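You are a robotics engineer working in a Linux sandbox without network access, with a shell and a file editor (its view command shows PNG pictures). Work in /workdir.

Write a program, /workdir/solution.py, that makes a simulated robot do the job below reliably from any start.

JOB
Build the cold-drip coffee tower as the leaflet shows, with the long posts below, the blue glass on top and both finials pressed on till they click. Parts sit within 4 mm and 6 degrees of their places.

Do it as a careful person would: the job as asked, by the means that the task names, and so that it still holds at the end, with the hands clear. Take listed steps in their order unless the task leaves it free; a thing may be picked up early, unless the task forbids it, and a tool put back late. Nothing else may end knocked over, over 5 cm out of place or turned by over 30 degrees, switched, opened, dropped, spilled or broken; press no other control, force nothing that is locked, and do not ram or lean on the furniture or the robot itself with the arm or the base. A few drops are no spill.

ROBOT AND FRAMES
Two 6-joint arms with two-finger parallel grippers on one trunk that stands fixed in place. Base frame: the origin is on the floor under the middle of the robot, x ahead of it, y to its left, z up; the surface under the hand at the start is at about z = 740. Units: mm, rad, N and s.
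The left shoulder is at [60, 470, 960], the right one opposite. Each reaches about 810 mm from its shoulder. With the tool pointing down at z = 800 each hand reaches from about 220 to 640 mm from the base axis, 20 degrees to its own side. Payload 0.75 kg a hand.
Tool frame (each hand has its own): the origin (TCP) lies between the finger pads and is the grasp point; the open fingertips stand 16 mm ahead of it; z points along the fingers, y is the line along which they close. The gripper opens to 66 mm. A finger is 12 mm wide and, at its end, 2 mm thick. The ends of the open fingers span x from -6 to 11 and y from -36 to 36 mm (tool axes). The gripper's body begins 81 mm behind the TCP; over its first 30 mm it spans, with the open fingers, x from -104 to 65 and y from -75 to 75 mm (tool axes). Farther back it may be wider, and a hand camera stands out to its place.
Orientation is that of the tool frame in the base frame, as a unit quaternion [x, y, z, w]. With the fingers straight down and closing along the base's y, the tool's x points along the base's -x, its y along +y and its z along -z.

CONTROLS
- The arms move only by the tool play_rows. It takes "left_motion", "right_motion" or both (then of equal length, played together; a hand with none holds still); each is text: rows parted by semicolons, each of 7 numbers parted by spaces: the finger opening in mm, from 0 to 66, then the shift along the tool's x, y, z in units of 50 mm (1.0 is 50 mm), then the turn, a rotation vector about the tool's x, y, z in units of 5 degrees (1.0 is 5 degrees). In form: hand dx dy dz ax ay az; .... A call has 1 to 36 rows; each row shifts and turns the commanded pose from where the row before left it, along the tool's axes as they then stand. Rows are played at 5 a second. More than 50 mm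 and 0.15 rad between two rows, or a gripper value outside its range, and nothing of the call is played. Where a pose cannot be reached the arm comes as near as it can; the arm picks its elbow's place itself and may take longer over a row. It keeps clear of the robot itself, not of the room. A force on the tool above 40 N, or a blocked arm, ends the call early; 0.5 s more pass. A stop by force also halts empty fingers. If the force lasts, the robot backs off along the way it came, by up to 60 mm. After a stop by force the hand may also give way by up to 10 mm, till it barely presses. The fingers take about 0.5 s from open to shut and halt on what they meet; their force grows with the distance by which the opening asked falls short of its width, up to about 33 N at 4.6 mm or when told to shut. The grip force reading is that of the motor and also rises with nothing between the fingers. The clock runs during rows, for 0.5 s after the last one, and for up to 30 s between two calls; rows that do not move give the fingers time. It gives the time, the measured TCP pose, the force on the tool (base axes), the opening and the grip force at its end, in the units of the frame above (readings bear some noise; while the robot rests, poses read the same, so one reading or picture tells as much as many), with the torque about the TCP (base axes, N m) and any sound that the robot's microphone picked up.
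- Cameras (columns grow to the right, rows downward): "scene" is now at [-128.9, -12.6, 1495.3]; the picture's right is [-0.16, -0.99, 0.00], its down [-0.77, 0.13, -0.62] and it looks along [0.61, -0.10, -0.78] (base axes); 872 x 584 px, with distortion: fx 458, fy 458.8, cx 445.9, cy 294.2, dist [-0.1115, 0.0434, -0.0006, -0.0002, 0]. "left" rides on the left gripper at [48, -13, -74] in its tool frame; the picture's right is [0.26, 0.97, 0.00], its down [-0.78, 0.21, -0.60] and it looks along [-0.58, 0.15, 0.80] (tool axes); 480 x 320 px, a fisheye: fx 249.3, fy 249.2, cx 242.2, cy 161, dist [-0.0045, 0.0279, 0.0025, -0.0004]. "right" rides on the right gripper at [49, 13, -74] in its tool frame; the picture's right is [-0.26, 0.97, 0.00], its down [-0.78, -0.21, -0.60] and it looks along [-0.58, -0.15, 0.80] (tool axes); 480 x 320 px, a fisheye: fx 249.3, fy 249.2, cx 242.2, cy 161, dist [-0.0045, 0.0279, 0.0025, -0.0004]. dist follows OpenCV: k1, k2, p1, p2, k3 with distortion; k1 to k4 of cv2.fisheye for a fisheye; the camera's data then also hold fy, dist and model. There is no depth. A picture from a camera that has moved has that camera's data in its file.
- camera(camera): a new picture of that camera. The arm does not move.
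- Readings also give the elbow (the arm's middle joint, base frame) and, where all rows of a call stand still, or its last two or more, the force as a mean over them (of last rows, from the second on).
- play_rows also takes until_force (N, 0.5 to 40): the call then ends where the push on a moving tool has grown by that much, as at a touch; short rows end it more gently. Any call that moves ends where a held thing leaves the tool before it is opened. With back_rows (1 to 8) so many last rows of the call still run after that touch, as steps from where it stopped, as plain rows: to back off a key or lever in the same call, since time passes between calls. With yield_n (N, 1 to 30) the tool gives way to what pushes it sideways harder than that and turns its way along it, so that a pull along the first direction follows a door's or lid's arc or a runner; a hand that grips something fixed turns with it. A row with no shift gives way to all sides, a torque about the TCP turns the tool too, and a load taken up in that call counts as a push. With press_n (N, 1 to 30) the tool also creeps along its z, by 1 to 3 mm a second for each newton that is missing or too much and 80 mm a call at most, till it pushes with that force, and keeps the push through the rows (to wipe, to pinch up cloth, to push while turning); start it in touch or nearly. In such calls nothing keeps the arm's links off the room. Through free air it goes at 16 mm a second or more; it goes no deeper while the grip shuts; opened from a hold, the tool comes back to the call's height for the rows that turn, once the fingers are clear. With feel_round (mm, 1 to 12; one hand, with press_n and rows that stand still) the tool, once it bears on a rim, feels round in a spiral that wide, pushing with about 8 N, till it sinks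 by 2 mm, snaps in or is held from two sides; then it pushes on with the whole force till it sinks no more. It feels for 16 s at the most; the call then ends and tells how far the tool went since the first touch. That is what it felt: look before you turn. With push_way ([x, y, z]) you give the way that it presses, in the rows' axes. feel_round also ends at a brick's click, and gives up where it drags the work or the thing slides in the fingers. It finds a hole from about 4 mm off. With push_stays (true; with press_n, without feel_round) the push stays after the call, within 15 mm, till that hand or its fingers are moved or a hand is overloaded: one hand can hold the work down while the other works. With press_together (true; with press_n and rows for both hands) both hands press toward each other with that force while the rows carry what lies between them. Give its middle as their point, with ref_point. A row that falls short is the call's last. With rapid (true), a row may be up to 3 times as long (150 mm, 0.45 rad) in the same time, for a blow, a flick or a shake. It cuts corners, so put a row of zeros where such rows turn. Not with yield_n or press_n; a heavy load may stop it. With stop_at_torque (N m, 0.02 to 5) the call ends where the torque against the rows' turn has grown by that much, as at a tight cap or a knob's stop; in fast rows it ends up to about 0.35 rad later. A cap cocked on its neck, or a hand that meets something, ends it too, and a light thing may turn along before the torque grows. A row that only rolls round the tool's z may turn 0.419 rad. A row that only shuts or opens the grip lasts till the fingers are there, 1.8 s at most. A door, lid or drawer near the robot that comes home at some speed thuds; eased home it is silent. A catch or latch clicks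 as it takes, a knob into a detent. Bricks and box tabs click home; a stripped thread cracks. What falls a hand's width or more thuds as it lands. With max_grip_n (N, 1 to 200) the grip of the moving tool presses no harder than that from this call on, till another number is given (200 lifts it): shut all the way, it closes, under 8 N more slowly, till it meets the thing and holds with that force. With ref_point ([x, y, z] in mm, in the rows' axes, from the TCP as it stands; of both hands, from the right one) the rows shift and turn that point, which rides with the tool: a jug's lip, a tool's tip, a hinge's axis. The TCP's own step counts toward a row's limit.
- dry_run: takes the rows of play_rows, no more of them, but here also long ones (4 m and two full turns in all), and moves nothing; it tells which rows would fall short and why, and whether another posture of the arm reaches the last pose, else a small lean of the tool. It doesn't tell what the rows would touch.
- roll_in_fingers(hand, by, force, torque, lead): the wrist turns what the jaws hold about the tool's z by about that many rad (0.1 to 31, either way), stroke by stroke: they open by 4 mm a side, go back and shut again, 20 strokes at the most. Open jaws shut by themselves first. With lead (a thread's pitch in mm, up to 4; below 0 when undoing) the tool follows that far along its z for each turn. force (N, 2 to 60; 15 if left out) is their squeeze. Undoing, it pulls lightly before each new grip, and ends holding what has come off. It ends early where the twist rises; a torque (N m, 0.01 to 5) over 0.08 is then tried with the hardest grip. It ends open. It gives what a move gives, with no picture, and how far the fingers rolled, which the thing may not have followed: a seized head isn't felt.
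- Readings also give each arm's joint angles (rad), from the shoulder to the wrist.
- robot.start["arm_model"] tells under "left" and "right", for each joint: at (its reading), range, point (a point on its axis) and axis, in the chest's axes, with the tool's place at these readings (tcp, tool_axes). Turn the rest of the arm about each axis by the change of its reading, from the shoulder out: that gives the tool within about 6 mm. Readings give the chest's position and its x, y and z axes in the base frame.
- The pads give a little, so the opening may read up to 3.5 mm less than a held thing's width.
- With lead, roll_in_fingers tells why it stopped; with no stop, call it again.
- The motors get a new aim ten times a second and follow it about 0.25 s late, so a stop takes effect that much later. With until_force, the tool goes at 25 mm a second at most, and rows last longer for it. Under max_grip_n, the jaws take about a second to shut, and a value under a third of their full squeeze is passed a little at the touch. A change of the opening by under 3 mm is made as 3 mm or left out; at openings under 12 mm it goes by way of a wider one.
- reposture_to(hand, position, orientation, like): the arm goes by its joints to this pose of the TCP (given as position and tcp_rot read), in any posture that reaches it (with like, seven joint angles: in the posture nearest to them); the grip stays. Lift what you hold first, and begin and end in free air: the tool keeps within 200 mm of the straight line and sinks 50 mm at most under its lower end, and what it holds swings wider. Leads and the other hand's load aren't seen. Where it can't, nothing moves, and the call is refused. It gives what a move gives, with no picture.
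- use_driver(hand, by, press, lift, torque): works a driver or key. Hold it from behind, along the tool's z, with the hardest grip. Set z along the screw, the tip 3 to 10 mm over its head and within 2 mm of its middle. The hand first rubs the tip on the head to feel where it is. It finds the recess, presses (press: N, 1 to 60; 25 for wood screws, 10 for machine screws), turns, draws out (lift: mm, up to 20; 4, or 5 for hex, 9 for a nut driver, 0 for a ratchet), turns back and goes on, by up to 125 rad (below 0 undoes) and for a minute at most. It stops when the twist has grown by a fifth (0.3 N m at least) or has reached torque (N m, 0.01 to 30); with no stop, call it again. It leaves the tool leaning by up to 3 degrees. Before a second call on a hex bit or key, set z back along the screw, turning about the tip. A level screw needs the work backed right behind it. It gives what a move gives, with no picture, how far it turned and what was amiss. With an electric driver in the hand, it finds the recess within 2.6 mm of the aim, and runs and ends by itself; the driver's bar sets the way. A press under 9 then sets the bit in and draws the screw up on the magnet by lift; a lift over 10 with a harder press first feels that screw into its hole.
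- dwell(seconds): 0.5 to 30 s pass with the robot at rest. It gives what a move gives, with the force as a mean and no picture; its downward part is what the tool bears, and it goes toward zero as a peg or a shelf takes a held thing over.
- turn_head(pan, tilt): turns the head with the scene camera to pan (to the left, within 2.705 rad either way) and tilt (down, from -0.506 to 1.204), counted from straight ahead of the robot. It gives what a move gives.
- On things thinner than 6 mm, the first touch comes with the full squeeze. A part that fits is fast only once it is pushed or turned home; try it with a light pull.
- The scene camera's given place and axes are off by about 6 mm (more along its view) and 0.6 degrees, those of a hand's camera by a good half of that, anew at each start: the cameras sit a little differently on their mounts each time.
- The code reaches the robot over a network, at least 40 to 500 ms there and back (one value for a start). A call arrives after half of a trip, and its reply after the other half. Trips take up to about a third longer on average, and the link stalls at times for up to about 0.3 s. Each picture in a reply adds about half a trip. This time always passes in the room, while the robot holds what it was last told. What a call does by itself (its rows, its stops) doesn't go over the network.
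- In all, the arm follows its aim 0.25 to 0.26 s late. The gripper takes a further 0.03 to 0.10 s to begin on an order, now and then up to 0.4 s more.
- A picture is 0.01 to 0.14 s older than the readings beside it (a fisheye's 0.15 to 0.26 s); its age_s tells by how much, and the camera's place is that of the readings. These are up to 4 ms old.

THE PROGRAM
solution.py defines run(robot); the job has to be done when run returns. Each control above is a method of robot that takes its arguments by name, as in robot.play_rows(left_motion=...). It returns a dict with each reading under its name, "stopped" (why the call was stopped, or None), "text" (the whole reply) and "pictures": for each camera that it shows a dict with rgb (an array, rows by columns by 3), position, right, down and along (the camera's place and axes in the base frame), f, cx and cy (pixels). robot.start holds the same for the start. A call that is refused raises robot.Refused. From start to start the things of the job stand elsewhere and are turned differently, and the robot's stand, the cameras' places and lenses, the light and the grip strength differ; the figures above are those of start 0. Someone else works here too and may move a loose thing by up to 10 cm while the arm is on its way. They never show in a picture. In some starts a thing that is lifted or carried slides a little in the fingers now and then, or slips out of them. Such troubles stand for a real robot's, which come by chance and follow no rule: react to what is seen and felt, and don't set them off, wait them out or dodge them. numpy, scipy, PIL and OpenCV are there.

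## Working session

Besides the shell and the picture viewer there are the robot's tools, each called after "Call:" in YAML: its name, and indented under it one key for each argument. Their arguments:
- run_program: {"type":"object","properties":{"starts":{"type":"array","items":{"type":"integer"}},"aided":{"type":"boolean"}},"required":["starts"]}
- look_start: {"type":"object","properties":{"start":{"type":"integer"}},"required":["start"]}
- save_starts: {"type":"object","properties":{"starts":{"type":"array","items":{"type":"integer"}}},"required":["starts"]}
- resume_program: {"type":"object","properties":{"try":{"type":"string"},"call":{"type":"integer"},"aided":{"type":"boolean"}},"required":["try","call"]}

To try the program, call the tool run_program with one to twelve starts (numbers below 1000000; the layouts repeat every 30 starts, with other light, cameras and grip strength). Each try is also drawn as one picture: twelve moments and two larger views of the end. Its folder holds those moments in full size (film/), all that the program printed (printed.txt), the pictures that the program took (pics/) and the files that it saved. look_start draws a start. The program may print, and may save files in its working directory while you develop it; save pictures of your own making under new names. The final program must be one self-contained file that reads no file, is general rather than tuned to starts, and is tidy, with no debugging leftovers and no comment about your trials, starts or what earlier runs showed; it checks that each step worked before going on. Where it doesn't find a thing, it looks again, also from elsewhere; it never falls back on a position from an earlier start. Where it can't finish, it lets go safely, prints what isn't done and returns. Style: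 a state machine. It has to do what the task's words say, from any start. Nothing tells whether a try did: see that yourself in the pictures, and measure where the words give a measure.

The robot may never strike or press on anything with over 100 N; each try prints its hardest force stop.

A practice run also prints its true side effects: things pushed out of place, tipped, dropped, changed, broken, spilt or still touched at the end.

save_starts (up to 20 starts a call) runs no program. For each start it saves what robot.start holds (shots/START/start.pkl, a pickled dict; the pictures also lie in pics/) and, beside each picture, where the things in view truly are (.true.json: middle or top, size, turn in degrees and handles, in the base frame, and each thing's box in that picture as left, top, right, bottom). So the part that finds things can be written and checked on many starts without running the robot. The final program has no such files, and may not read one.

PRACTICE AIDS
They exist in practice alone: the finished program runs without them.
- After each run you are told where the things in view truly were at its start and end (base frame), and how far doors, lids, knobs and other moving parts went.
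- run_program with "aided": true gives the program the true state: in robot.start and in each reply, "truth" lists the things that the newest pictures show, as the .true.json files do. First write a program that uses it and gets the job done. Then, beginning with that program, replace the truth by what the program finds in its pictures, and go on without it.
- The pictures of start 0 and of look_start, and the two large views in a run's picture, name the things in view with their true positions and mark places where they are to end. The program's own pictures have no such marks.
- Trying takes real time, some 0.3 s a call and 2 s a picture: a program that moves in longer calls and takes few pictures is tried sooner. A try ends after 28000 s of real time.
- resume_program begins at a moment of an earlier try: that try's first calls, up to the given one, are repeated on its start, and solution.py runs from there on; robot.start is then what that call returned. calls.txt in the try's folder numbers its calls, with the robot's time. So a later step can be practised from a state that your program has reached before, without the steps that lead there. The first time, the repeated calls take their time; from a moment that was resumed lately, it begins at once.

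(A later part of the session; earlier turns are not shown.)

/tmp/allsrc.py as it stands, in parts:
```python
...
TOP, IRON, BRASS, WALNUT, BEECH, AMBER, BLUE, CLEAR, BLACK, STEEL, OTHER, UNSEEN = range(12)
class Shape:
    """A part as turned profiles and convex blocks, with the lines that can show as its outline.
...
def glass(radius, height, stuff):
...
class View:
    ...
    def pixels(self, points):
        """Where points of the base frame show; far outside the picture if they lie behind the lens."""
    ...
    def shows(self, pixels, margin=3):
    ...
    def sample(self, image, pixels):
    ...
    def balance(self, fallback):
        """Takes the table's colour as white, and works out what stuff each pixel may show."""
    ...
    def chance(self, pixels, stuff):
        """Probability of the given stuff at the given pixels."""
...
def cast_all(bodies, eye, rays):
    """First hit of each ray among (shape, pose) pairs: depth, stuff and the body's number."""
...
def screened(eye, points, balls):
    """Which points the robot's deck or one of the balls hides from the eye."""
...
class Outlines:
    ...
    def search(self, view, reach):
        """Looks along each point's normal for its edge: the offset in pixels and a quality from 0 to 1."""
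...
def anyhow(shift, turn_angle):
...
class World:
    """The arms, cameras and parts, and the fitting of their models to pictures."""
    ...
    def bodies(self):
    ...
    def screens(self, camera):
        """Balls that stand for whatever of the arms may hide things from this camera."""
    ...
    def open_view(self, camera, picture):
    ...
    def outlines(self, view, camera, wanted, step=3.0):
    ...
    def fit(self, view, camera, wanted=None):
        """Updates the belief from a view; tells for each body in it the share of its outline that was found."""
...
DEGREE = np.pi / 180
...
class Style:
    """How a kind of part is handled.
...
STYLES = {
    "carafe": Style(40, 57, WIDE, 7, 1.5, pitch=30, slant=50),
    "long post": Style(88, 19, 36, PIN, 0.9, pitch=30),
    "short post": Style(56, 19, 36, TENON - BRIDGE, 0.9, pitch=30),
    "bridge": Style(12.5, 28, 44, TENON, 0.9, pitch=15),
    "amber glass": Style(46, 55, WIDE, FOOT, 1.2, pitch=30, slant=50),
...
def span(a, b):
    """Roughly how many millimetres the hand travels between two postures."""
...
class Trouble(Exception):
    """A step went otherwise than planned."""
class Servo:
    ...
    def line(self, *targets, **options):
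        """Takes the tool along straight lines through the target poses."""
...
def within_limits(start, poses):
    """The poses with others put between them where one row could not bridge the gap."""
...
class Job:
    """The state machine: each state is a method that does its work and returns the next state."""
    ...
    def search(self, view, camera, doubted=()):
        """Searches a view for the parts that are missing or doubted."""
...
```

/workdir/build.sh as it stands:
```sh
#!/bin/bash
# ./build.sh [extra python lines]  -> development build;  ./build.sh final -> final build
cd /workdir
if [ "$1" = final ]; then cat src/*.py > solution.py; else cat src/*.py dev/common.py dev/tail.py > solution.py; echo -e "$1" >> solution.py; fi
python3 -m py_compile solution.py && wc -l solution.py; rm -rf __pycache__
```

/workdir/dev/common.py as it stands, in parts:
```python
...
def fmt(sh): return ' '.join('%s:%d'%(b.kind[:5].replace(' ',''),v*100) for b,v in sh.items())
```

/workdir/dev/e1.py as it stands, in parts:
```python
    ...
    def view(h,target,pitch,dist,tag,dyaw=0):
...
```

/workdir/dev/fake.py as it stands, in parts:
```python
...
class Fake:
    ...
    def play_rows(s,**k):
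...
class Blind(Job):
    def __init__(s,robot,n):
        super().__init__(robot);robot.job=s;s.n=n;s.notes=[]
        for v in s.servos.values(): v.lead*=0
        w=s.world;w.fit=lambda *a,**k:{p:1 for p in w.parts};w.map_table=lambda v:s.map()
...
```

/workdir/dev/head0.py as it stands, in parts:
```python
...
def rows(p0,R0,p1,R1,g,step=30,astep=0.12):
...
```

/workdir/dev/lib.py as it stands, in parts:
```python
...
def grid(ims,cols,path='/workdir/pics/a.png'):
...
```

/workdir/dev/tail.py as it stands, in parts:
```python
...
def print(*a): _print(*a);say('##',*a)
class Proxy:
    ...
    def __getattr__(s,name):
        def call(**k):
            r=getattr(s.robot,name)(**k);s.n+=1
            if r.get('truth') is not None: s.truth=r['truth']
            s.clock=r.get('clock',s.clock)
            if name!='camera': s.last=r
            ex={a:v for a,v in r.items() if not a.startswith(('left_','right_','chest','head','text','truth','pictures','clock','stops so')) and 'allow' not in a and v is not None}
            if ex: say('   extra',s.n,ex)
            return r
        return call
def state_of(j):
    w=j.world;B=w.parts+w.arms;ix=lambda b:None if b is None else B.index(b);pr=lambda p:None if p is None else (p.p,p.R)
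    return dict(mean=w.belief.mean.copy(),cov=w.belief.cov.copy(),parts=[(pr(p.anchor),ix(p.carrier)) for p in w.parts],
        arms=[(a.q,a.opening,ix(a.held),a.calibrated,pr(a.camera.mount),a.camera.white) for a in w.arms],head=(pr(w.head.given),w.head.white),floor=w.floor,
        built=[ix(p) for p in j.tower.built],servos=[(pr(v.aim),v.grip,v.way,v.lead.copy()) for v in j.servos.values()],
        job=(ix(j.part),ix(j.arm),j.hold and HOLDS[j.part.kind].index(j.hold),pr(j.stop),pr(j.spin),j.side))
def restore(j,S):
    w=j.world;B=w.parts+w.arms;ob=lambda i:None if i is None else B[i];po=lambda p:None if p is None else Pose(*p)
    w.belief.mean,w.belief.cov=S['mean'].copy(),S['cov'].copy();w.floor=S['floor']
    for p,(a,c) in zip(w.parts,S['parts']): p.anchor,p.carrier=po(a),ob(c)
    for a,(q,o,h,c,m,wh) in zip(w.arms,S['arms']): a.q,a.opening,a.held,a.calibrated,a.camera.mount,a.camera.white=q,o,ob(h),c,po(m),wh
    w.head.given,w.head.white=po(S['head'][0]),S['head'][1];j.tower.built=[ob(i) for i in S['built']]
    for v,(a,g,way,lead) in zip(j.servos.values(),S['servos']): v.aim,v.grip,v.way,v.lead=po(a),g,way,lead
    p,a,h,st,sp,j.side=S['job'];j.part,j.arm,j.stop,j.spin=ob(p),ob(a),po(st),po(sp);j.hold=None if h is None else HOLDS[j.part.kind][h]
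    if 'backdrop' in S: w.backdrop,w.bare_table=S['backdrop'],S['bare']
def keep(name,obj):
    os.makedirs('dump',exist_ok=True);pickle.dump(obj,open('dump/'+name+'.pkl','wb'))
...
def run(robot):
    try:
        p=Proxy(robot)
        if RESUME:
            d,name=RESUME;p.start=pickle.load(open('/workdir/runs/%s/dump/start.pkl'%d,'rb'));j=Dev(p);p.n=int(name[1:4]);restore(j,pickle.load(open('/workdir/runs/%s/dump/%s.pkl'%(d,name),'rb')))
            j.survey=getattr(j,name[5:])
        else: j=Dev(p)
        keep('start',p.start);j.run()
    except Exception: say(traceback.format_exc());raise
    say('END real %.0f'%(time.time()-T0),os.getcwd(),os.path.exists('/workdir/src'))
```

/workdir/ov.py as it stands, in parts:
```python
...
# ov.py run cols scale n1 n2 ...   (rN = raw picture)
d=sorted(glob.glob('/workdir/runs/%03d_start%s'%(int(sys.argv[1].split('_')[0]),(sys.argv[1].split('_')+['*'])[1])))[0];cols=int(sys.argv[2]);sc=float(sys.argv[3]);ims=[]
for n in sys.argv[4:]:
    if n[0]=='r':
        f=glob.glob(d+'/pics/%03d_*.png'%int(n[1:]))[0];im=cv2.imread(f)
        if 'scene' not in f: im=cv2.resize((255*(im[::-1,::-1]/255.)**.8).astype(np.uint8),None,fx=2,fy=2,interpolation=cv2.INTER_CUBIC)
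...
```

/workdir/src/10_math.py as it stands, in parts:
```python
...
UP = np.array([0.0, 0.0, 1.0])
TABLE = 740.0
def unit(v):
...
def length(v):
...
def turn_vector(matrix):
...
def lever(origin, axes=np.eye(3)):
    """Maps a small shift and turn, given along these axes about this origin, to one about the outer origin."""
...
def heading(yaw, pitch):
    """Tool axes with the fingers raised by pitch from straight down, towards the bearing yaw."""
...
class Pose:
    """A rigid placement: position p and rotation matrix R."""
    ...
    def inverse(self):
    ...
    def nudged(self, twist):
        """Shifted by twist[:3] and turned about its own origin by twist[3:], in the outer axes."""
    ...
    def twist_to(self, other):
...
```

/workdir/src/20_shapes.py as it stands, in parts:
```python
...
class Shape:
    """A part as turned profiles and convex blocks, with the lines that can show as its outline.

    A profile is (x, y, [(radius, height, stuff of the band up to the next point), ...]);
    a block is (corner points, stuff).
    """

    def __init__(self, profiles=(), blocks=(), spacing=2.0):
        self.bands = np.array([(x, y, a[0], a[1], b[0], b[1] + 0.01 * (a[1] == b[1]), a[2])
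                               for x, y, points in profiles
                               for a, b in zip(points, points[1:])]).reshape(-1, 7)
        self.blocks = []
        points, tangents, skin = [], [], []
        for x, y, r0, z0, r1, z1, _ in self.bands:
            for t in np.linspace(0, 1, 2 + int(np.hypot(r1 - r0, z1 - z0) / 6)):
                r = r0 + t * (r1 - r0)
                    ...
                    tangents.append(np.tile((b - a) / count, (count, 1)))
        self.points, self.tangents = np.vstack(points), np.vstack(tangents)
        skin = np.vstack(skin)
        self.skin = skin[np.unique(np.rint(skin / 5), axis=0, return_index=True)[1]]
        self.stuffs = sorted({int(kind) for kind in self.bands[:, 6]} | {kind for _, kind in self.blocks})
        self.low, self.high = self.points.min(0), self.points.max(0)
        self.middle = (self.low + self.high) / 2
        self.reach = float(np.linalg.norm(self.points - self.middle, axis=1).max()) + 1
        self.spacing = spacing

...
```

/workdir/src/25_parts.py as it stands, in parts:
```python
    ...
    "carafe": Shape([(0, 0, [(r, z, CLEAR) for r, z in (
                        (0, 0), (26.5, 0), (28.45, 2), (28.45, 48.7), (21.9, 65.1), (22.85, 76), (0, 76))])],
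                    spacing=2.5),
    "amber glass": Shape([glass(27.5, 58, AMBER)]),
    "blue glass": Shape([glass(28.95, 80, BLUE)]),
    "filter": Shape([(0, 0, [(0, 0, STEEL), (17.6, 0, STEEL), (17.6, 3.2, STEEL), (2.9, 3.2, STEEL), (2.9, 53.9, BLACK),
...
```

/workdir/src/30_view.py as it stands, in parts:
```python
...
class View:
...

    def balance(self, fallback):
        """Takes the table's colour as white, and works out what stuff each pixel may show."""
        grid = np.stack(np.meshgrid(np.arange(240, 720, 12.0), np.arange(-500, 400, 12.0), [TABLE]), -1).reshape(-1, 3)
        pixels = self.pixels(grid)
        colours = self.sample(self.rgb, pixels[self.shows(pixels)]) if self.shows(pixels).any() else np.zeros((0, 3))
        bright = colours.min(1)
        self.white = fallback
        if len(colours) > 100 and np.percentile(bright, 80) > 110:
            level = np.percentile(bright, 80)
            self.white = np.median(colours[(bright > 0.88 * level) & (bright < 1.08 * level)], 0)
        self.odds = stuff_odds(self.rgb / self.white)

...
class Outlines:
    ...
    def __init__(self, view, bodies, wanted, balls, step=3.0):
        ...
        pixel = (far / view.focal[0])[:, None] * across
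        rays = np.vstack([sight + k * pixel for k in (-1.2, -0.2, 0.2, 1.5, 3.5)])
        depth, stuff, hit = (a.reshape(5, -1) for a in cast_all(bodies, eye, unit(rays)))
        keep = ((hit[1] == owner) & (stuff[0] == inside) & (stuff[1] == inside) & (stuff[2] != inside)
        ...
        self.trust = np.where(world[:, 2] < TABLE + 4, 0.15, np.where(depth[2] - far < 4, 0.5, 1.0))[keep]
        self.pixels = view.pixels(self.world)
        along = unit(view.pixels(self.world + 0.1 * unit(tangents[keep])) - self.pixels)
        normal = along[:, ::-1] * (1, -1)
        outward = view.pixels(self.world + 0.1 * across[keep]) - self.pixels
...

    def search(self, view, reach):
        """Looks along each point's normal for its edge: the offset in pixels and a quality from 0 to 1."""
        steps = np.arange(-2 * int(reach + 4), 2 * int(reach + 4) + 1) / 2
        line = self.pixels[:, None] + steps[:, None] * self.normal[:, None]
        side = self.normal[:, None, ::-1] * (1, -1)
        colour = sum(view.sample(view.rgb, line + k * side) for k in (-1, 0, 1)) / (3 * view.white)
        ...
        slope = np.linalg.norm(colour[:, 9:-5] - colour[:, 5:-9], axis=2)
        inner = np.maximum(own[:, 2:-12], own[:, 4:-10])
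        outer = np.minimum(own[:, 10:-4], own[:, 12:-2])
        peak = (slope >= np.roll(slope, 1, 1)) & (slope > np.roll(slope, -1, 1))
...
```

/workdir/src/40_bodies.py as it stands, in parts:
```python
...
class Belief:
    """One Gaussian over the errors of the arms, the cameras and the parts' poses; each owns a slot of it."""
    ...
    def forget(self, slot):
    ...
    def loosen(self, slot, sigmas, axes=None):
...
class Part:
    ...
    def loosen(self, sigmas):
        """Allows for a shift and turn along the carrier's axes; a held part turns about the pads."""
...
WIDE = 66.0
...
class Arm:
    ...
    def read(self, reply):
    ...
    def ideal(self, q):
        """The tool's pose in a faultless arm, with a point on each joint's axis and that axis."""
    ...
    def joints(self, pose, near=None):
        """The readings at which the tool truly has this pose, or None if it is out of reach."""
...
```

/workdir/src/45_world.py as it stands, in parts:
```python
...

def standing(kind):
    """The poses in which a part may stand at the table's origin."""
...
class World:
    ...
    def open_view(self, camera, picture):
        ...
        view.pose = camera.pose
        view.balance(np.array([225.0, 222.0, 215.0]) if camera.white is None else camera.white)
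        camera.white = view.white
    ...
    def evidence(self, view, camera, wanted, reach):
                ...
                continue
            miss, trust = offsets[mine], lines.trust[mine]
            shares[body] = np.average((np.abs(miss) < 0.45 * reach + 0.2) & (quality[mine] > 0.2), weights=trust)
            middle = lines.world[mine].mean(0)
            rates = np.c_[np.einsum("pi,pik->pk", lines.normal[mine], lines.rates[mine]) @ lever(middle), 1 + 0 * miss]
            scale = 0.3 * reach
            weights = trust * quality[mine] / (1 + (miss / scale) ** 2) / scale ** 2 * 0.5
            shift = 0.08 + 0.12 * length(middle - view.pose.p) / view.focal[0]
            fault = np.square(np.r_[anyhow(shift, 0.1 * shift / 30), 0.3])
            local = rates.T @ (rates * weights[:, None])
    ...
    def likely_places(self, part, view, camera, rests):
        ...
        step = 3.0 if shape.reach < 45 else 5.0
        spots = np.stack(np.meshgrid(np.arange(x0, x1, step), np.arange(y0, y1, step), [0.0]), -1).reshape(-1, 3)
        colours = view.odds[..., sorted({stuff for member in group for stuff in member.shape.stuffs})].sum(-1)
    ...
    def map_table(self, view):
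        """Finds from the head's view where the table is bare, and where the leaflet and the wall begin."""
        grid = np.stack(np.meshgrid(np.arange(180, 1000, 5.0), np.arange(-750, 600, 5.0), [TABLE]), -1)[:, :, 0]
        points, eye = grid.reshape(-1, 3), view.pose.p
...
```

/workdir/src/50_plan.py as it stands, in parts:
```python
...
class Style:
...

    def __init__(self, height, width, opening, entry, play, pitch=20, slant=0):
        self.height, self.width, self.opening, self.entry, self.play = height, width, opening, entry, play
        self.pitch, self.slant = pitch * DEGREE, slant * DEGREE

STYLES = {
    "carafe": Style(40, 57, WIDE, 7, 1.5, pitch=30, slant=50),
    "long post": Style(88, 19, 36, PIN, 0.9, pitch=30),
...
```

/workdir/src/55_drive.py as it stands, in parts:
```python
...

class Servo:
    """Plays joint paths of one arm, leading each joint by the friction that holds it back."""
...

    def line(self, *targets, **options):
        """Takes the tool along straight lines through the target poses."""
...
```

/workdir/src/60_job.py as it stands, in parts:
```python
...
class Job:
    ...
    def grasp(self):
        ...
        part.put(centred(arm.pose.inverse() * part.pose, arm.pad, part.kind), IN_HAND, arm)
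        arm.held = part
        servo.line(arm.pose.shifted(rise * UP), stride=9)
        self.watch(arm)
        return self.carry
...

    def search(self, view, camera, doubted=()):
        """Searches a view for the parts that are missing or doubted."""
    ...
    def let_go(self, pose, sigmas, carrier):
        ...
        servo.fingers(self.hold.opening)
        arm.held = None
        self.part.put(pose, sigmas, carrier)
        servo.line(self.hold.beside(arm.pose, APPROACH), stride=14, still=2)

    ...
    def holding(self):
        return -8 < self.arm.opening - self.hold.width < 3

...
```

```bash
cd /workdir; sed -i "s/'clock','stops so'))/'clock','stops so','taken'))/" dev/tail.py; python3 ov.py 14 2 0.8 21 23 28 r28
```

```text
(no output)
```

View /workdir/pics/a.png

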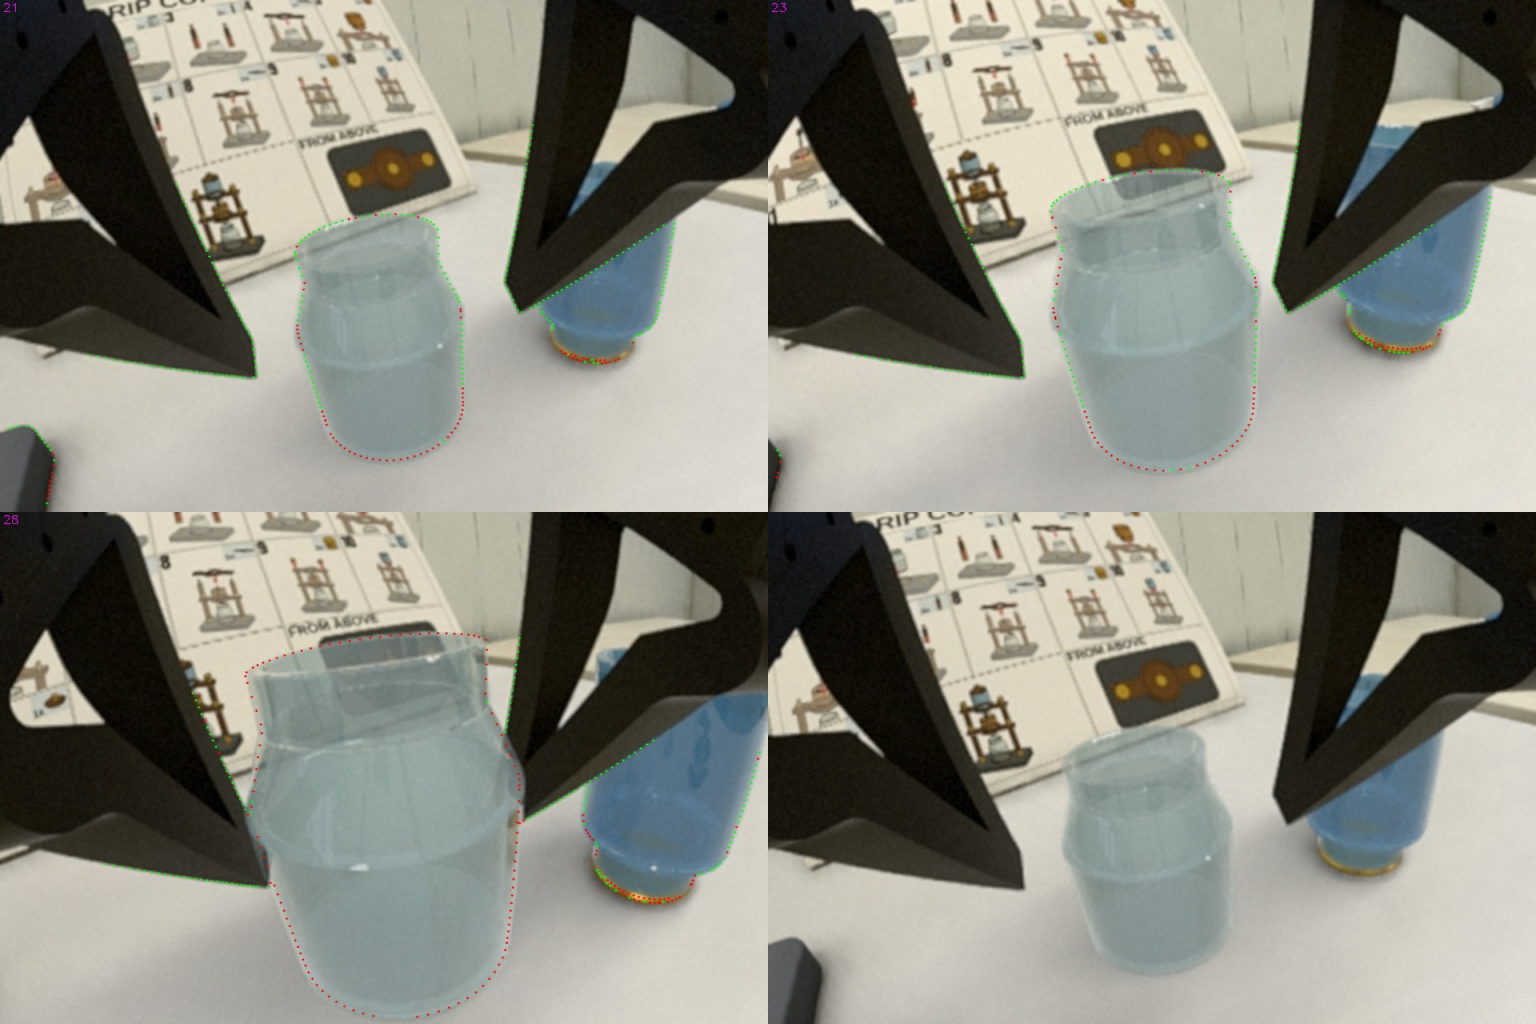

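```bash
cd /workdir/dev; cat > rp.py <<'E'
from lib import *
_t=open('/workdir/dev/tail.py').read();exec(_t[_t.index('def state_of'):_t.index('def keep')])
def rundir(r): return sorted(glob.glob('/workdir/runs/%03d_start%s'%(int(str(r).split('_')[0]),(str(r).split('_')+['*'])[1])))[0]
def picture(d,n):
    f=glob.glob(d+'/pics/%03d_*.png'%n)[0];p=json.load(open(f[:-3]+'json'));p['rgb']=cv2.imread(f)[...,::-1].copy();return p
class Dummy:
    def __init__(s,st): s.start=st
def at(r,n):
    """job, camera, view as they were just before picture n was fitted"""
    d=rundir(r);j=Job(Dummy(pickle.load(open(d+'/dump/start.pkl','rb'))));S=pickle.load(open(d+'/dump/v%03d.pkl'%n,'rb'));restore(j,S);w=j.world
    c={c.name:c for c in [w.head]+[a.camera for a in w.arms]}[S['cam']];j.truth=S['truth']
    return j,c,w.open_view(c,picture(d,n))
def views(r): return [int(f[-7:-4]) for f in sorted(glob.glob(rundir(r)+'/dump/v*.pkl'))]
E
python3 - <<'E'
from rp import *
for n in views(14):
    j,c,v=at(14,n);print(n,c.name,v.white,end='; ')
E
cat > sv.py <<'E'
from lib import *
def grav(a,q,load=0):
    T,P,A=a.ideal(q);sh,el,ce=P[1],P[2],P[3]
    M=[(.79,sh+.67*(el-sh),2),(.85,el+.7*(ce-el),3),(.7,ce+100*T.R[:,2],6),(load,T.p,6)]
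    return np.array([sum(m*np.cross(p-P[k],[0,0,-9.81e-3])@A[k] for m,p,n in M if k<n) for k in range(6)])
for s in (0,3,8,21):
  L=pickle.load(open(f'../runs/010_start{s}/log.pkl','rb'));w=World(L['start'])
  for a in w.arms:
    a.read(L['start']);p0=a.read_pose;qp=a.q.copy();rows=[];Y=[];ok=[]
    off=turn_vector(heading(0,0)@p0.R.T)
    for l in L['log']:
        if l['kind']=='go' and l['h']==a.name:
            a.read(l['r']);qc=a.joints(Pose(*l['cmd']),a.q)
            if qc is None: continue
            d=qc-qp;qp=qc
            if abs(a.q[4])<.25: continue
            T,P,A=a.ideal(qc);J=np.c_[np.cross(P,A),A].T;g=grav(a,qc);sg=np.sign(d)
            rows.append(np.c_[np.linalg.solve(J,lever(p0.p)),-np.diag(sg),-np.diag(sg*abs(g))[:,1:5],np.diag(g)[:,1:5]]);Y.append(a.q-qc);ok.append(abs(d)>.04)
    X=np.vstack(rows);y=np.concatenate(Y);ok=np.concatenate(ok);X,y=X[ok],y[ok];jn=np.tile(np.arange(6),len(Y))[ok]
    wt=np.ones(len(y))
    for it in range(5):
        b=np.linalg.lstsq(X*wt[:,None],y*wt,rcond=1e-9)[0];r=y-X@b;wt=1/np.sqrt(1+(r/.002)**2)
    print(s,a.name,'D',b[:3].round(1),(b[3:6]*1e3).round(),'to-down',(off*1e3).round(),'fr',(b[6:12]*1e3).round(1),'fr*g',(b[12:16]*1e3).round(1),'sag',(b[16:]*1e3).round(1),'res',[round(1480*np.median(abs(r[jn==k])),1) for k in range(6)])
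E
python3 sv.py
```

```text
0 left D [ 0.6  1.  11.7] [-21.  -9.   2.] to-down [-16.  -6.   6.] fr [ 2.1  5.9 16.4  5.4  5.9  5. ] fr*g [  1.4  -2.5   2.8 -15.7] sag [ 2.8  2.5 17.3  0.9] res [np.float64(2.0), np.float64(4.7), np.float64(7.2), np.float64(4.1), np.float64(5.7), np.float64(4.7)]
0 right D [1.2 0.7 7.5] [ 10. -20.  -1.] to-down [  6. -14.  -4.] fr [  2.    5.3 -11.8   3.1   3.7   6.7] fr*g [ 1.2  5.2  6.  10.8] sag [ 2.6  2.3 18.3 11.9] res [np.float64(3.5), np.float64(3.9), np.float64(5.2), np.float64(3.6), np.float64(4.5), np.float64(8.3)]
3 left D [0.2 1.1 6.4] [ 10. -18.  -1.] to-down [ 16. -24.  -4.] fr [ 3.1 -0.1 -8.9  2.7  3.4  5.5] fr*g [ 2.1  4.9 11.2  7.1] sag [ 3.3  2.  14.6  8.8] res [np.float64(1.7), np.float64(3.5), np.float64(6.4), np.float64(2.8), np.float64(5.1), np.float64(4.4)]
3 right D [1.3 0.9 9.6] [  7. -21.   1.] to-down [  6. -12.  -4.] fr [2.9 2.6 7.1 3.4 4.2 4.9] fr*g [ 1.7  0.7 10.1  6.5] sag [ 3.3  2.3 21.1  4.9] res [np.float64(3.6), np.float64(5.9), np.float64(6.7), np.float64(2.9), np.float64(4.7), np.float64(6.6)]
8 left D [-0.5 -0.4  6.6] [-14. -12.  -2.] to-down [-12. -10.   4.] fr [ 1.3  3.9 -6.   1.9  4.8  4.7] fr*g [ 1.7  4.2 11.   2.7] sag [ 2.3  2.4 18.3  3.3] res [np.float64(2.9), np.float64(2.6), np.float64(4.7), np.float64(2.7), np.float64(4.2), np.float64(4.2)]
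8 right D [1.  1.8 7. ] [ 16. -11.   1.] to-down [ 10. -10.  -6.] fr [ 2.   3.6 -6.5  2.6  3.4  3.8] fr*g [1.4 3.8 7.9 0.5] sag [ 1.9  3.1 13.7  2.4] res [np.float64(2.6), np.float64(3.5), np.float64(4.7), np.float64(4.0), np.float64(4.5), np.float64(4.6)]
21 left D [ 0.2 -0.2  5.9] [-12. -11.   0.] to-down [-10. -10.   2.] fr [ 3.4  7.2 -4.8  3.4  5.3  4.5] fr*g [0.9 3.7 3.3 4.3] sag [ 2.2  2.5 13.8 -9.7] res [np.float64(1.7), np.float64(3.3), np.float64(5.4), np.float64(1.7), np.float64(5.5), np.float64(3.7)]
21 right D [1.8 0.6 8.3] [ 17. -14.   2.] to-down [ 12. -10.  -4.] fr [3.2 4.1 3.6 2.8 4.2 5.7] fr*g [ 1.3  0.9 11.4 -2.6] sag [ 2.4  2.8 16.4 11.8] res [np.float64(1.7), np.float64(4.3), np.float64(3.9), np.float64(4.0), np.float64(3.1), np.float64(4.6)]Traceback (most recent call last):
  File "<stdin>", line 3, in <module>
  File "/workdir/dev/rp.py", line 12, in at
    return j,c,w.open_view(c,picture(d,n))
                             ~~~~~~~^^^^^
  File "/workdir/dev/rp.py", line 5, in picture
    f=glob.glob(d+'/pics/%03d_*.png'%n)[0];p=json.load(open(f[:-3]+'json'));p['rgb']=cv2.imread(f)[...,::-1].copy();return p
      ~~~~~~~~~~~~~~~~~~~~~~~~~~~~~~~~~^^^
IndexError: list index out of range
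```

```bash
cd /workdir/dev; ls ../runs/014_start19/pics | grep png | tr '\n' ' '; head -8 ../runs/014_start19/calls.txt; cat >> sv.py <<'E'
    D=Pose(p0.p).nudged(b[:6])*Pose(-p0.p);X=[];Y=[];G=[]
    for l in L['log']:
        if l['kind']=='go' and l['h']==a.name:
            a.read(l['r']);qc=a.joints(D*Pose(*l['cmd']),a.q)
            if qc is None or abs(a.q[4])<.3: continue
            T,P,A=a.ideal(a.q);J=np.c_[np.cross(A,T.p-P)/1000,A]
            X.append(qc-a.q);Y.append(J@np.r_[l['r'][a.name+'_wrist_force'],l['r'][a.name+'_wrist_torque']]);G.append(grav(a,a.q))
    X,Y,G=map(np.array,(X,Y,G));o=[]
    for k in range(6):
        A=np.c_[X[:,k],G[:,k],np.ones(len(X))];c=np.linalg.lstsq(A,Y[:,k],rcond=1e-6)[0];o.append('%.0f,%.2f r%.2f/%.2f'%(c[0],c[1],np.std(Y[:,k]-A@c),np.std(Y[:,k])))
    print('     kp',o)
E
python3 sv.py | grep kp
```

```text
000_left.png 000_right.png 000_scene.png 005_scene.png 008_left.png 010_left.png 013_left.png 017_right.png 020_right.png 022_right.png 025_scene.png 028_right.png 030_right.png 036_right.png 1 1.2 s turn_head
2 3.9 s play_rows
3 8.2 s play_rows
4 8.4 s camera
5 16.7 s play_rows
6 16.9 s camera
7 19.6 s play_rows
8 19.7 s camera
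     kp ['-3,0.00 r0.34/0.34', '-22,-0.01 r0.85/0.90', '-87,-0.12 r1.12/1.52', '3,0.23 r0.12/0.13', '62,-0.34 r1.00/1.11', '2,0.00 r0.04/0.04']
     kp ['-1,0.00 r0.27/0.27', '-47,-0.01 r0.57/0.80', '-112,0.03 r0.88/1.25', '4,0.23 r0.13/0.14', '8,-0.16 r0.77/0.77', '1,0.00 r0.03/0.03']
     kp ['-10,0.00 r0.31/0.31', '-24,0.04 r1.07/1.14', '-105,0.36 r1.10/1.81', '7,-0.02 r0.12/0.13', '70,1.95 r1.06/1.18', '1,0.00 r0.03/0.03']
     kp ['2,0.00 r0.22/0.22', '-32,-0.00 r0.89/0.98', '-82,-0.21 r1.04/1.50', '8,0.24 r0.13/0.14', '29,0.55 r0.89/0.92', '0,0.00 r0.03/0.03']
     kp ['-3,0.00 r0.27/0.27', '-33,0.01 r0.77/0.88', '-118,-0.01 r0.90/1.54', '6,0.29 r0.12/0.13', '62,-0.12 r0.90/0.96', '0,0.00 r0.03/0.03']
     kp ['1,0.00 r0.31/0.31', '-57,0.03 r0.82/1.08', '-111,0.35 r0.88/1.44', '-1,0.11 r0.15/0.15', '33,-0.56 r0.84/0.86', '1,0.00 r0.04/0.04']
     kp ['11,0.00 r0.28/0.28', '-22,0.00 r0.85/0.89', '-110,-0.25 r1.12/1.68', '1,0.09 r0.11/0.11', '69,-0.18 r0.97/1.09', '1,0.00 r0.02/0.02']
     kp ['-14,0.00 r0.24/0.25', '-43,0.02 r0.78/0.93', '-102,0.73 r0.87/1.34', '1,0.13 r0.10/0.10', '43,1.96 r0.81/0.85', '1,0.00 r0.03/0.03']
```

```bash
cd /workdir; cat > dev/ed.py <<'E'
def sub(p,a,b,n=1):
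    p='/workdir/'+p;s=open(p).read(); assert s.count(a)>=1,(p,a); open(p,'w').write(s.replace(a,b) if n==0 else s.replace(a,b,n))
def between(p,a,b,new):
    p='/workdir/'+p;s=open(p).read();i=s.index(a);j=s.index(b,i) if b else len(s);open(p,'w').write(s[:i]+new+s[j:])
M,SH,PA,V,B,W,P,D,J=('src/%s.py'%n for n in '10_math 20_shapes 25_parts 30_view 40_bodies 45_world 50_plan 55_drive 60_job'.split())
E
cd dev; python3 - <<'E'
from ed import *
sub('dev/rp.py',"f=glob.glob(d+'/pics/%03d_*.png'%n)[0];","f=[f for f in sorted(glob.glob(d+'/pics/*.png')) if '/000_' not in f][[int(f[-7:-4]) for f in sorted(glob.glob(d+'/dump/v*.pkl'))].index(n)];")
sub('ov.py',"f=glob.glob(d+'/pics/%03d_*.png'%int(n[1:]))[0];","f=[f for f in sorted(glob.glob(d+'/pics/*.png')) if '/000_' not in f][[int(f[-7:-4]) for f in sorted(glob.glob(d+'/dump/v*.pkl'))].index(int(n[1:]))];")
between(V,'    def balance','        bright =','''    def balance(self, table, fallback):
        """Takes the colour at these points of the table as white, and works out what stuff each pixel may show."""
        colours = self.sample(self.rgb, self.pixels(table)) if len(table) else np.zeros((0, 3))
''')
sub(W,'''        view.balance(np.array''','''        eye, table = view.pose.p, table_grid(np.arange(240, 720, 12.0), np.arange(-500, 400, 12.0)).reshape(-1, 3)
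        table = table[view.shows(view.pixels(table)) & ~screened(eye, table, self.screens(camera))]
        covered = np.isfinite(cast_all([(body.shape, body.pose) for body in self.bodies()], eye, unit(table - eye))[0])
        view.balance(table[~covered], np.array''')
sub(W,'''def standing(kind):''','''def table_grid(xs, ys):
    return np.stack(np.meshgrid(xs, ys, [TABLE]), -1)[:, :, 0]


def standing(kind):''')
sub(W,'np.stack(np.meshgrid(np.arange(180, 1000, 5.0), np.arange(-750, 600, 5.0), [TABLE]), -1)[:, :, 0]','table_grid(np.arange(180, 1000, 5.0), np.arange(-750, 600, 5.0))')
sub(W,'np.stack(np.meshgrid(np.arange(x0, x1, step), np.arange(y0, y1, step), [0.0]), -1).reshape(-1, 3)','table_grid(np.arange(x0, x1, step), np.arange(y0, y1, step)).reshape(-1, 3) - TABLE * UP')
between(D,'class Servo','    def line(','''class Lag:
    """Learns by how much an arm's joints come to rest beside their aim.

    The unknowns: where the aim truly is (rows only move it), friction, its growth with a joint's load,
    sag under the arm's own weight, the mass in the hand, and a drifting rest.
    """

    AIM, LOAD, DRIFT = slice(0, 6), slice(19, 20), slice(20, 26)
    SAG = np.array([0, 2.6, 2.5, 17, 5, 0]) / 1000       # rad per N m

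    def __init__(self, arm):
        self.arm, self.belief = arm, Belief()
        self.belief.slot(np.zeros(6))
        for means, sigmas in (((2.5, 4, 4, 3, 4.2, 5), (1, 2, 2, 1.2, 1.2, 1.2)), ((1.45, 1.5, 7), (0.5, 0.8, 3)),
                              (1000 * self.SAG[1:5], (0.6, 0.6, 4, 5)), ((0,), (0,)), ((0,) * 6, (1,) * 6)):
            slot = self.belief.slot(np.array(sigmas) / 1000)
            self.belief.mean[slot] = np.array(means) / 1000
        self.doubt_aim([2, 2, 9, 0.015, 0.015, 0.005])

    def doubt_aim(self, sigmas):
        self.belief.loosen(self.AIM, sigmas, lever(self.arm.read_pose.p))

    def load(self, kilograms):
        self.belief.forget(self.LOAD)
        self.belief.mean[self.LOAD] = kilograms
        self.belief.loosen(self.LOAD, [kilograms])

    def rates(self, q, way):
        """How the joints' rest depends on the unknowns; way tells for each joint which way it last moved."""
        tool, points, axes = self.arm.ideal(q)
        masses = ((0.79, 0.33 * points[1] + 0.67 * points[2], 2), (0.85, 0.3 * points[2] + 0.7 * points[3], 3),
                  (0.7, (points[3] + tool.p) / 2, 6), (1.0, tool.p, 6))
        *links, load = (9.81e-3 * mass * (np.cross(UP, point - points) * axes).sum(1) * (np.arange(6) < joints)
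                        for mass, point, joints in masses)
        weight, jacobian = sum(links), np.c_[np.cross(points, axes), axes].T
        scale = np.array([1, 1, 1, 500, 500, 500])[:, None]
        aim = np.linalg.pinv(jacobian * scale, rcond=0.02) * scale.T
        return np.c_[aim, -np.diag(way), -np.diag(way * np.abs(weight))[:, 1:4], np.diag(weight)[:, 1:5],
                     load * self.SAG, np.eye(6)]

    def aim_for(self, q, way):
        return self.arm.ideal(q - self.rates(q, way) @ self.belief.mean)[0]

    def learn(self, q, way, travel):
        """Takes in how the arm missed q; gives the move that puts the aim as reckoned onto the true one."""
        belief, rates = self.belief, self.rates(q, way)
        belief.loosen(self.DRIFT, np.full(6, 0.0004 + 0.0015 * min(1, travel / 300)))
        noise = 0.0009 + 0.0015 * min(1, travel / 300) + 0.01 * (np.abs(way) < 1) + 0.05 * (abs(q[4]) < 0.2)
        gain = belief.cov @ rates.T @ np.linalg.inv(rates @ belief.cov @ rates.T + np.diag(noise ** 2))
        belief.mean += gain @ np.clip(self.arm.q - q, -0.04, 0.04)
        belief.cov -= gain @ rates @ belief.cov
        correction, belief.mean[self.AIM] = Pose().nudged(belief.mean[self.AIM]), 0
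        return correction


class Servo:
    """Plays joint paths of one arm, leading each joint by what holds it back."""

    def __init__(self, robot, world, arm):
        self.robot, self.world, self.arm = robot, world, arm
        self.aim, self.lag, self.way = arm.read_pose, Lag(arm), np.zeros(6)
        self.grip = min(WIDE, arm.opening)
        self.reply = {}

    def send(self, poses, **options):
        """Plays commanded poses."""
        for first in range(0, len(poses), 36):
            rows = []
            for pose in poses[first:first + 36]:
                step = self.aim.inverse() * pose
                rows.append(" ".join(f"{v:.4f}" for v in (self.grip, *step.p / 50, *turn_vector(step.R) / (5 * DEGREE))))
                self.aim = pose
            self.reply = self.robot.play_rows(**{self.arm.name + "_motion": ";".join(rows)}, **options)
            self.world.read(self.reply, self.arm)
            halt = self.reply.get("stopped") or next((key for key in self.reply if "out of reach" in key), None)
            if halt or options.keys() & {"press_n", "yield_n"}:
                self.aim, self.way = self.arm.read_pose, np.zeros(6)
                self.lag.doubt_aim(anyhow(8, 0.02))
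            if halt:
                raise Trouble(f"the {self.arm.name} arm stopped: {halt}")

    def follow(self, postures, stride=40.0, learn=True, still=1, **options):
        """Goes through the postures, easing in and out; stride gives the millimetres a row, maybe by posture."""
        path = [self.arm.q]
        for q in postures:
            path.extend(np.linspace(path[-1], q, 2 + int(np.abs(q - path[-1]).max() / 0.03))[1:])
        path = np.array(path)
        tools = [self.arm.ideal(q)[0] for q in path]
        stride = np.array([stride(q) for q in path[1:]]) if callable(stride) else stride
        steps = np.abs([a.twist_to(b) for a, b in zip(tools, tools[1:])])
        rows = np.r_[0, np.cumsum(np.max([np.linalg.norm(steps[:, :3], axis=1) / stride,
                                          np.linalg.norm(steps[:, 3:], axis=1) / np.minimum(stride / 250, 0.13),
                                          np.abs(np.diff(path, axis=0)).max(1) / 0.2], 0) + 1e-9)]
        pace = np.ones(int(rows[-1] + 1.9) + (rows[-1] > 4))
        pace[[0, -1]] = 0.5
        poses, last = [], path[0]
        for mark in np.cumsum(pace) / pace.sum() * rows[-1]:
            q = np.array([np.interp(mark, rows, joint) for joint in path.T])
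            self.way = np.clip(self.way + (q - last) / 0.0008, -1, 1)
            poses.append(self.lag.aim_for(q, self.way))
            last = q
        self.send(within_limits(self.aim, poses) + poses[-1:] * still, **options)
        if learn:
            self.aim = self.lag.learn(last, self.way, span(path[0], last)) * self.aim

''')
sub(J,'''        arm.held = part
''','''        arm.held = part
        servo.lag.load(STYLES[part.kind].mass)
''')
sub(J,'''        arm.held = None
''','''        arm.held = None
        servo.lag.load(0)
''')
sub(P,'entry, play, pitch=20, slant=0):','entry, play, pitch=20, slant=0, mass=0.03):')
sub(P,'self.pitch, self.slant = pitch * DEGREE, slant * DEGREE','self.pitch, self.slant, self.mass = pitch * DEGREE, slant * DEGREE, mass')
sub(P,'pitch=30, slant=50)','pitch=30, slant=50, mass=0.12)',0)
sub('dev/tail.py','v.way,v.lead.copy())','v.way,(v.lag.belief.mean.copy(),v.lag.belief.cov.copy()))')
sub('dev/tail.py','v.aim,v.grip,v.way,v.lead=po(a),g,way,lead','v.aim,v.grip,v.way,(v.lag.belief.mean,v.lag.belief.cov)=po(a),g,way,lead')
sub('dev/fake.py','v.lead*=0','v.lag.belief.mean*=0;v.lag.belief.cov*=0;v.lag.load=lambda k:0')
E
python3 - <<'E'
from rp import *
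for n in views(14):
    j,c,v=at(14,n);sh=j.world.fit(v,c);print(n,c.name,v.white,fmt(sh) if n>20 else '')
ims=[]
for n in (23,28):
    j,c,v=at(14,n);w=j.world;w.fit(v,c);p=j.part
    eye=v.pose.p;a=unit(np.cross(p.pose.p-eye,UP));sc=8
    X=p.pose.p+(np.arange(-40,40,1/sc))[None,:,None]*a+np.arange(90,-10,-1/sc)[:,None,None]*UP
    im=v.sample(v.rgb,v.pixels(X))[...,::-1];im=np.clip((im-60)*1.7,0,255).astype(np.uint8).copy()
    o=w.outlines(v,c,[p]);nn=np.cross(a,UP);d=o.world-eye;Y=eye+d*((p.pose.p-eye)@nn/(d@nn))[:,None]-p.pose.p
    for y in Y: cv2.circle(im,(int((y@a+40)*sc),int((90-y[2])*sc)),1,(0,0,255),-1)
    ims.append(im)
grid(ims,2)
E
```

```text
4 scene [205.4  205.64 197.33] 
6 left [211.62 211.97 201.97] 
8 left [219.13 219.97 209.98] 
10 left [220.   220.02 208.41] 
13 right [218.31 214.04 199.27] 
15 right [223.05 218.88 205.  ] 
17 right [191.14 187.09 172.98] 
19 scene [205.31 205.6  197.62] 
21 right [204.03 199.9  186.  ] base:86 blue:92 caraf:73 finge:100 finge:100
23 right [214.86 210.97 195.9 ] blue:89 caraf:66 finge:100 finge:100
28 right [190.16 186.11 171.46] blue:82 caraf:44 finge:97 finge:93
```

View /workdir/pics/a.png

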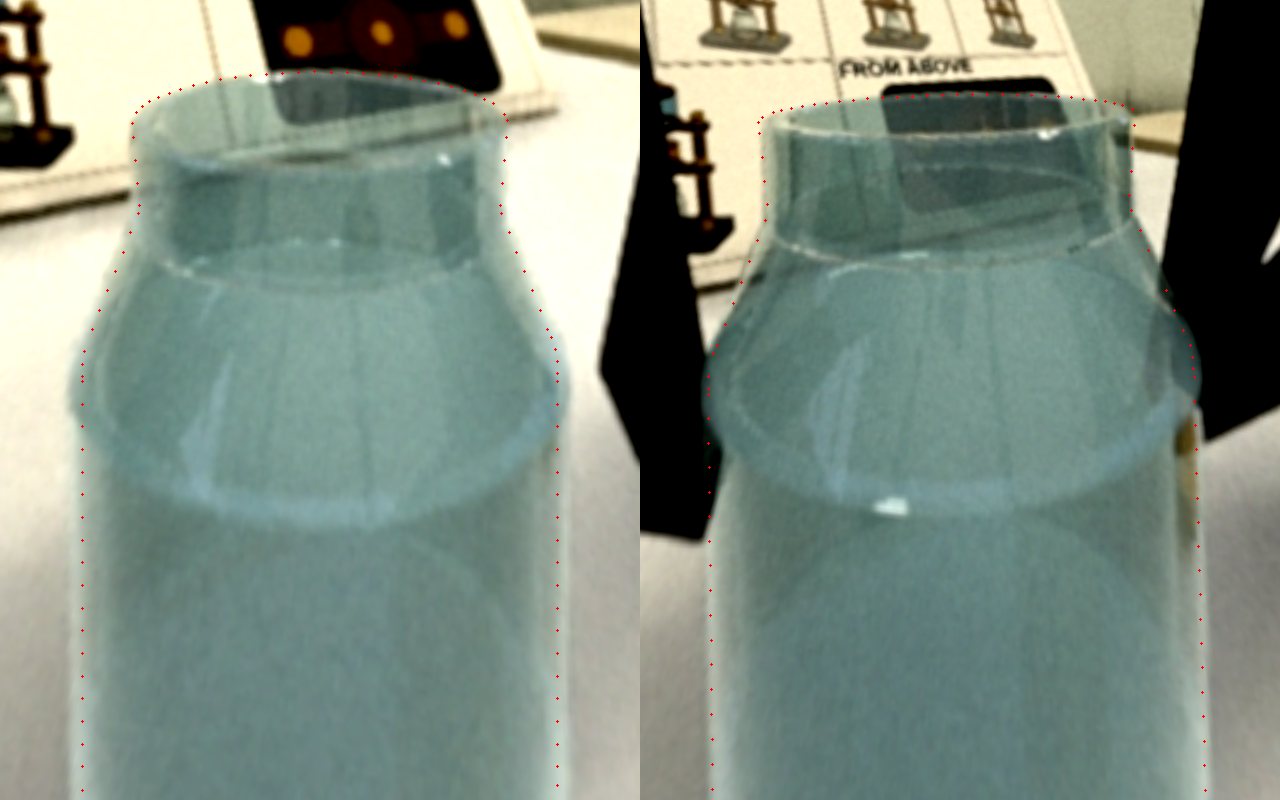

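```bash
cd /workdir/dev; python3 - <<'E'
from ed import *
sub(PA,'(0, 0), (26.5, 0), (28.45, 2), (28.45, 48.7), (21.9, 65.1), (22.85, 76), (0, 76))])],\n                    spacing=2.5)','(0, 0), (27.5, 0), (29.2, 1.7), (29.2, 46), (29.8, 48.3), (21.9, 65.1), (22.85, 76), (0, 76))])],\n                    spacing=2.5, vague=1.0)')
sub(PA,'Shape([glass(27.5, 58, AMBER)])','Shape([glass(27.5, 58, AMBER)], vague=0.5)')
sub(PA,'Shape([glass(28.95, 80, BLUE)])','Shape([glass(28.95, 80, BLUE)], vague=0.5)')
sub(SH,'spacing=2.0):','spacing=2.0, vague=0.15):')
sub(SH,'''    a block is (corner points, stuff).''','''    a block is (corner points, stuff); vague is how many millimetres its edges may seem off in a picture.''')
sub(SH,'self.spacing = spacing','self.spacing, self.vague = spacing, vague')
sub(V,'''        self.pixels = view.pixels(self.world)
''','''        self.slack = np.minimum(np.array([shape.vague for shape, _ in bodies])[self.owner] * view.focal[0] / far[keep], 3)
        self.pixels = view.pixels(self.world)
''')
between(V,'    def search(','        line =','''    def search(self, view, reach):
        """Looks along each point's normal for its edge: the offset in pixels and a quality from 0 to 1."""
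        reach = (reach + self.slack)[:, None]
        steps = np.arange(-2 * int(reach.max(initial=0) + 4), 2 * int(reach.max(initial=0) + 4) + 1) / 2
''')
sub(V,'''        inner = np.maximum(own[:, 2:-12], own[:, 4:-10])
''','''        deeper = view.chance(line[:, 2:-12] - 1.5 * self.slack[:, None, None] * self.normal[:, None], self.inside[:, None])
        inner = np.maximum(deeper, own[:, 4:-10])
''')
sub(W,'''            miss, trust = offsets[mine], lines.trust[mine]
            shares[body] = np.average((np.abs(miss) < 0.45 * reach + 0.2)''','''            miss, trust, slack = offsets[mine], lines.trust[mine], lines.slack[mine].mean()
            shares[body] = np.average((np.abs(miss) < 0.45 * reach + 0.1 + slack)''')
sub(W,'scale = 0.3 * reach','scale = 0.3 * (reach + slack)')
sub(W,'''            shift = 0.08 + 0.12 * length(middle - view.pose.p) / view.focal[0]
            fault = np.square(np.r_[anyhow(shift, 0.1 * shift / 30), 0.3])''','''            shift = 0.5 * body.shape.vague + 0.12 * length(middle - view.pose.p) / view.focal[0]
            fault = np.square(np.r_[anyhow(shift, 0.1 * shift / 30), 0.3 + 0.5 * slack])''')
sub(P,'"carafe": Style(40, 57,','"carafe": Style(38, 60,')
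sub(J,'''        return -8 < self.arm.opening - self.hold.width < 3''','''        return -8 < self.arm.opening - self.hold.width < 4''')
E
python3 - <<'E'
from rp import *
for n in views(14)[-3:]:
    j,c,v=at(14,n);sh=j.world.fit(v,c);print(n,c.name,v.white,fmt(sh) if n>20 else '')
E
cd ..; ./build.sh "STOP_AT=4"
```

```text
21 right [204.06 200.07 186.  ] base:90 blue:93 caraf:91 finge:100 finge:100
23 right [214.86 211.02 195.98] blue:98 caraf:98 finge:100 finge:100
28 right [190.26 186.25 171.58] blue:94 caraf:98 finge:97 finge:95
1925 solution.py
```

Call:
run_program:
  starts: [19]
  aided: true

```text
start 19: the program ran to its end; ended at 152 s after 87 calls; force stops 0; side effects: none; picture: runs/015_start19/film.png
truly, at the start (base frame, mm): iron tower base middle [521.0, 15.0, 759.0], turned 172.0 degrees; long post middle [532.0, 325.0, 817.0], turned -94.0 degrees; short post middle [526.0, 226.0, 797.0], turned -94.0 degrees; wooden bridge middle [319.0, 366.0, 746.0], turned -77.0 degrees; long post middle [529.0, 276.0, 817.0], turned -94.0 degrees; short post middle [522.0, 176.0, 797.0], turned -94.0 degrees; wooden bridge middle [430.0, 260.0, 746.0], turned -90.0 degrees; small carafe middle [531.0, -200.0, 778.0], turned 6.0 degrees; amber brewing glass middle [315.0, -69.0, 769.0], turned 42.0 degrees; stemmed filter middle [471.0, -97.0, 774.0], turned -97.0 degrees; blue water glass middle [491.0, -295.0, 780.0], turned 47.0 degrees; wooden lid middle [372.0, -167.0, 755.0], turned -33.0 degrees; brass finial middle [366.0, 92.0, 752.0], turned 42.0 degrees; brass finial middle [603.0, 222.0, 752.0], turned -11.0 degrees; peg board middle [527.0, 251.0, 752.0], turned -94.0 degrees
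truly, at the end (base frame, mm): iron tower base middle [521.0, 15.0, 759.0], turned 172.0 degrees; long post middle [524.0, 332.0, 818.0], turned -92.0 degrees; short post middle [525.0, 226.0, 797.0], turned -94.0 degrees; wooden bridge middle [319.0, 366.0, 746.0], turned -77.0 degrees; long post middle [589.0, 6.0, 827.0], turned 148.0 degrees; short post middle [522.0, 176.0, 797.0], turned -94.0 degrees; wooden bridge middle [430.0, 260.0, 746.0], turned -90.0 degrees; small carafe middle [521.0, 15.0, 798.0], turned 72.0 degrees; amber brewing glass middle [315.0, -69.0, 769.0], turned 42.0 degrees; stemmed filter middle [471.0, -97.0, 774.0], turned -97.0 degrees; blue water glass middle [491.0, -295.0, 780.0], turned 47.0 degrees; wooden lid middle [372.0, -167.0, 755.0], turned -33.0 degrees; brass finial middle [366.0, 92.0, 752.0], turned 42.0 degrees; brass finial middle [603.0, 222.0, 752.0], turned -11.0 degrees; peg board middle [527.0, 251.0, 752.0], turned -94.0 degrees; coffee tower leaflet middle [801.0, -242.0, 873.0], turned -92.0 degrees
trouble: the long post is not where it was
```

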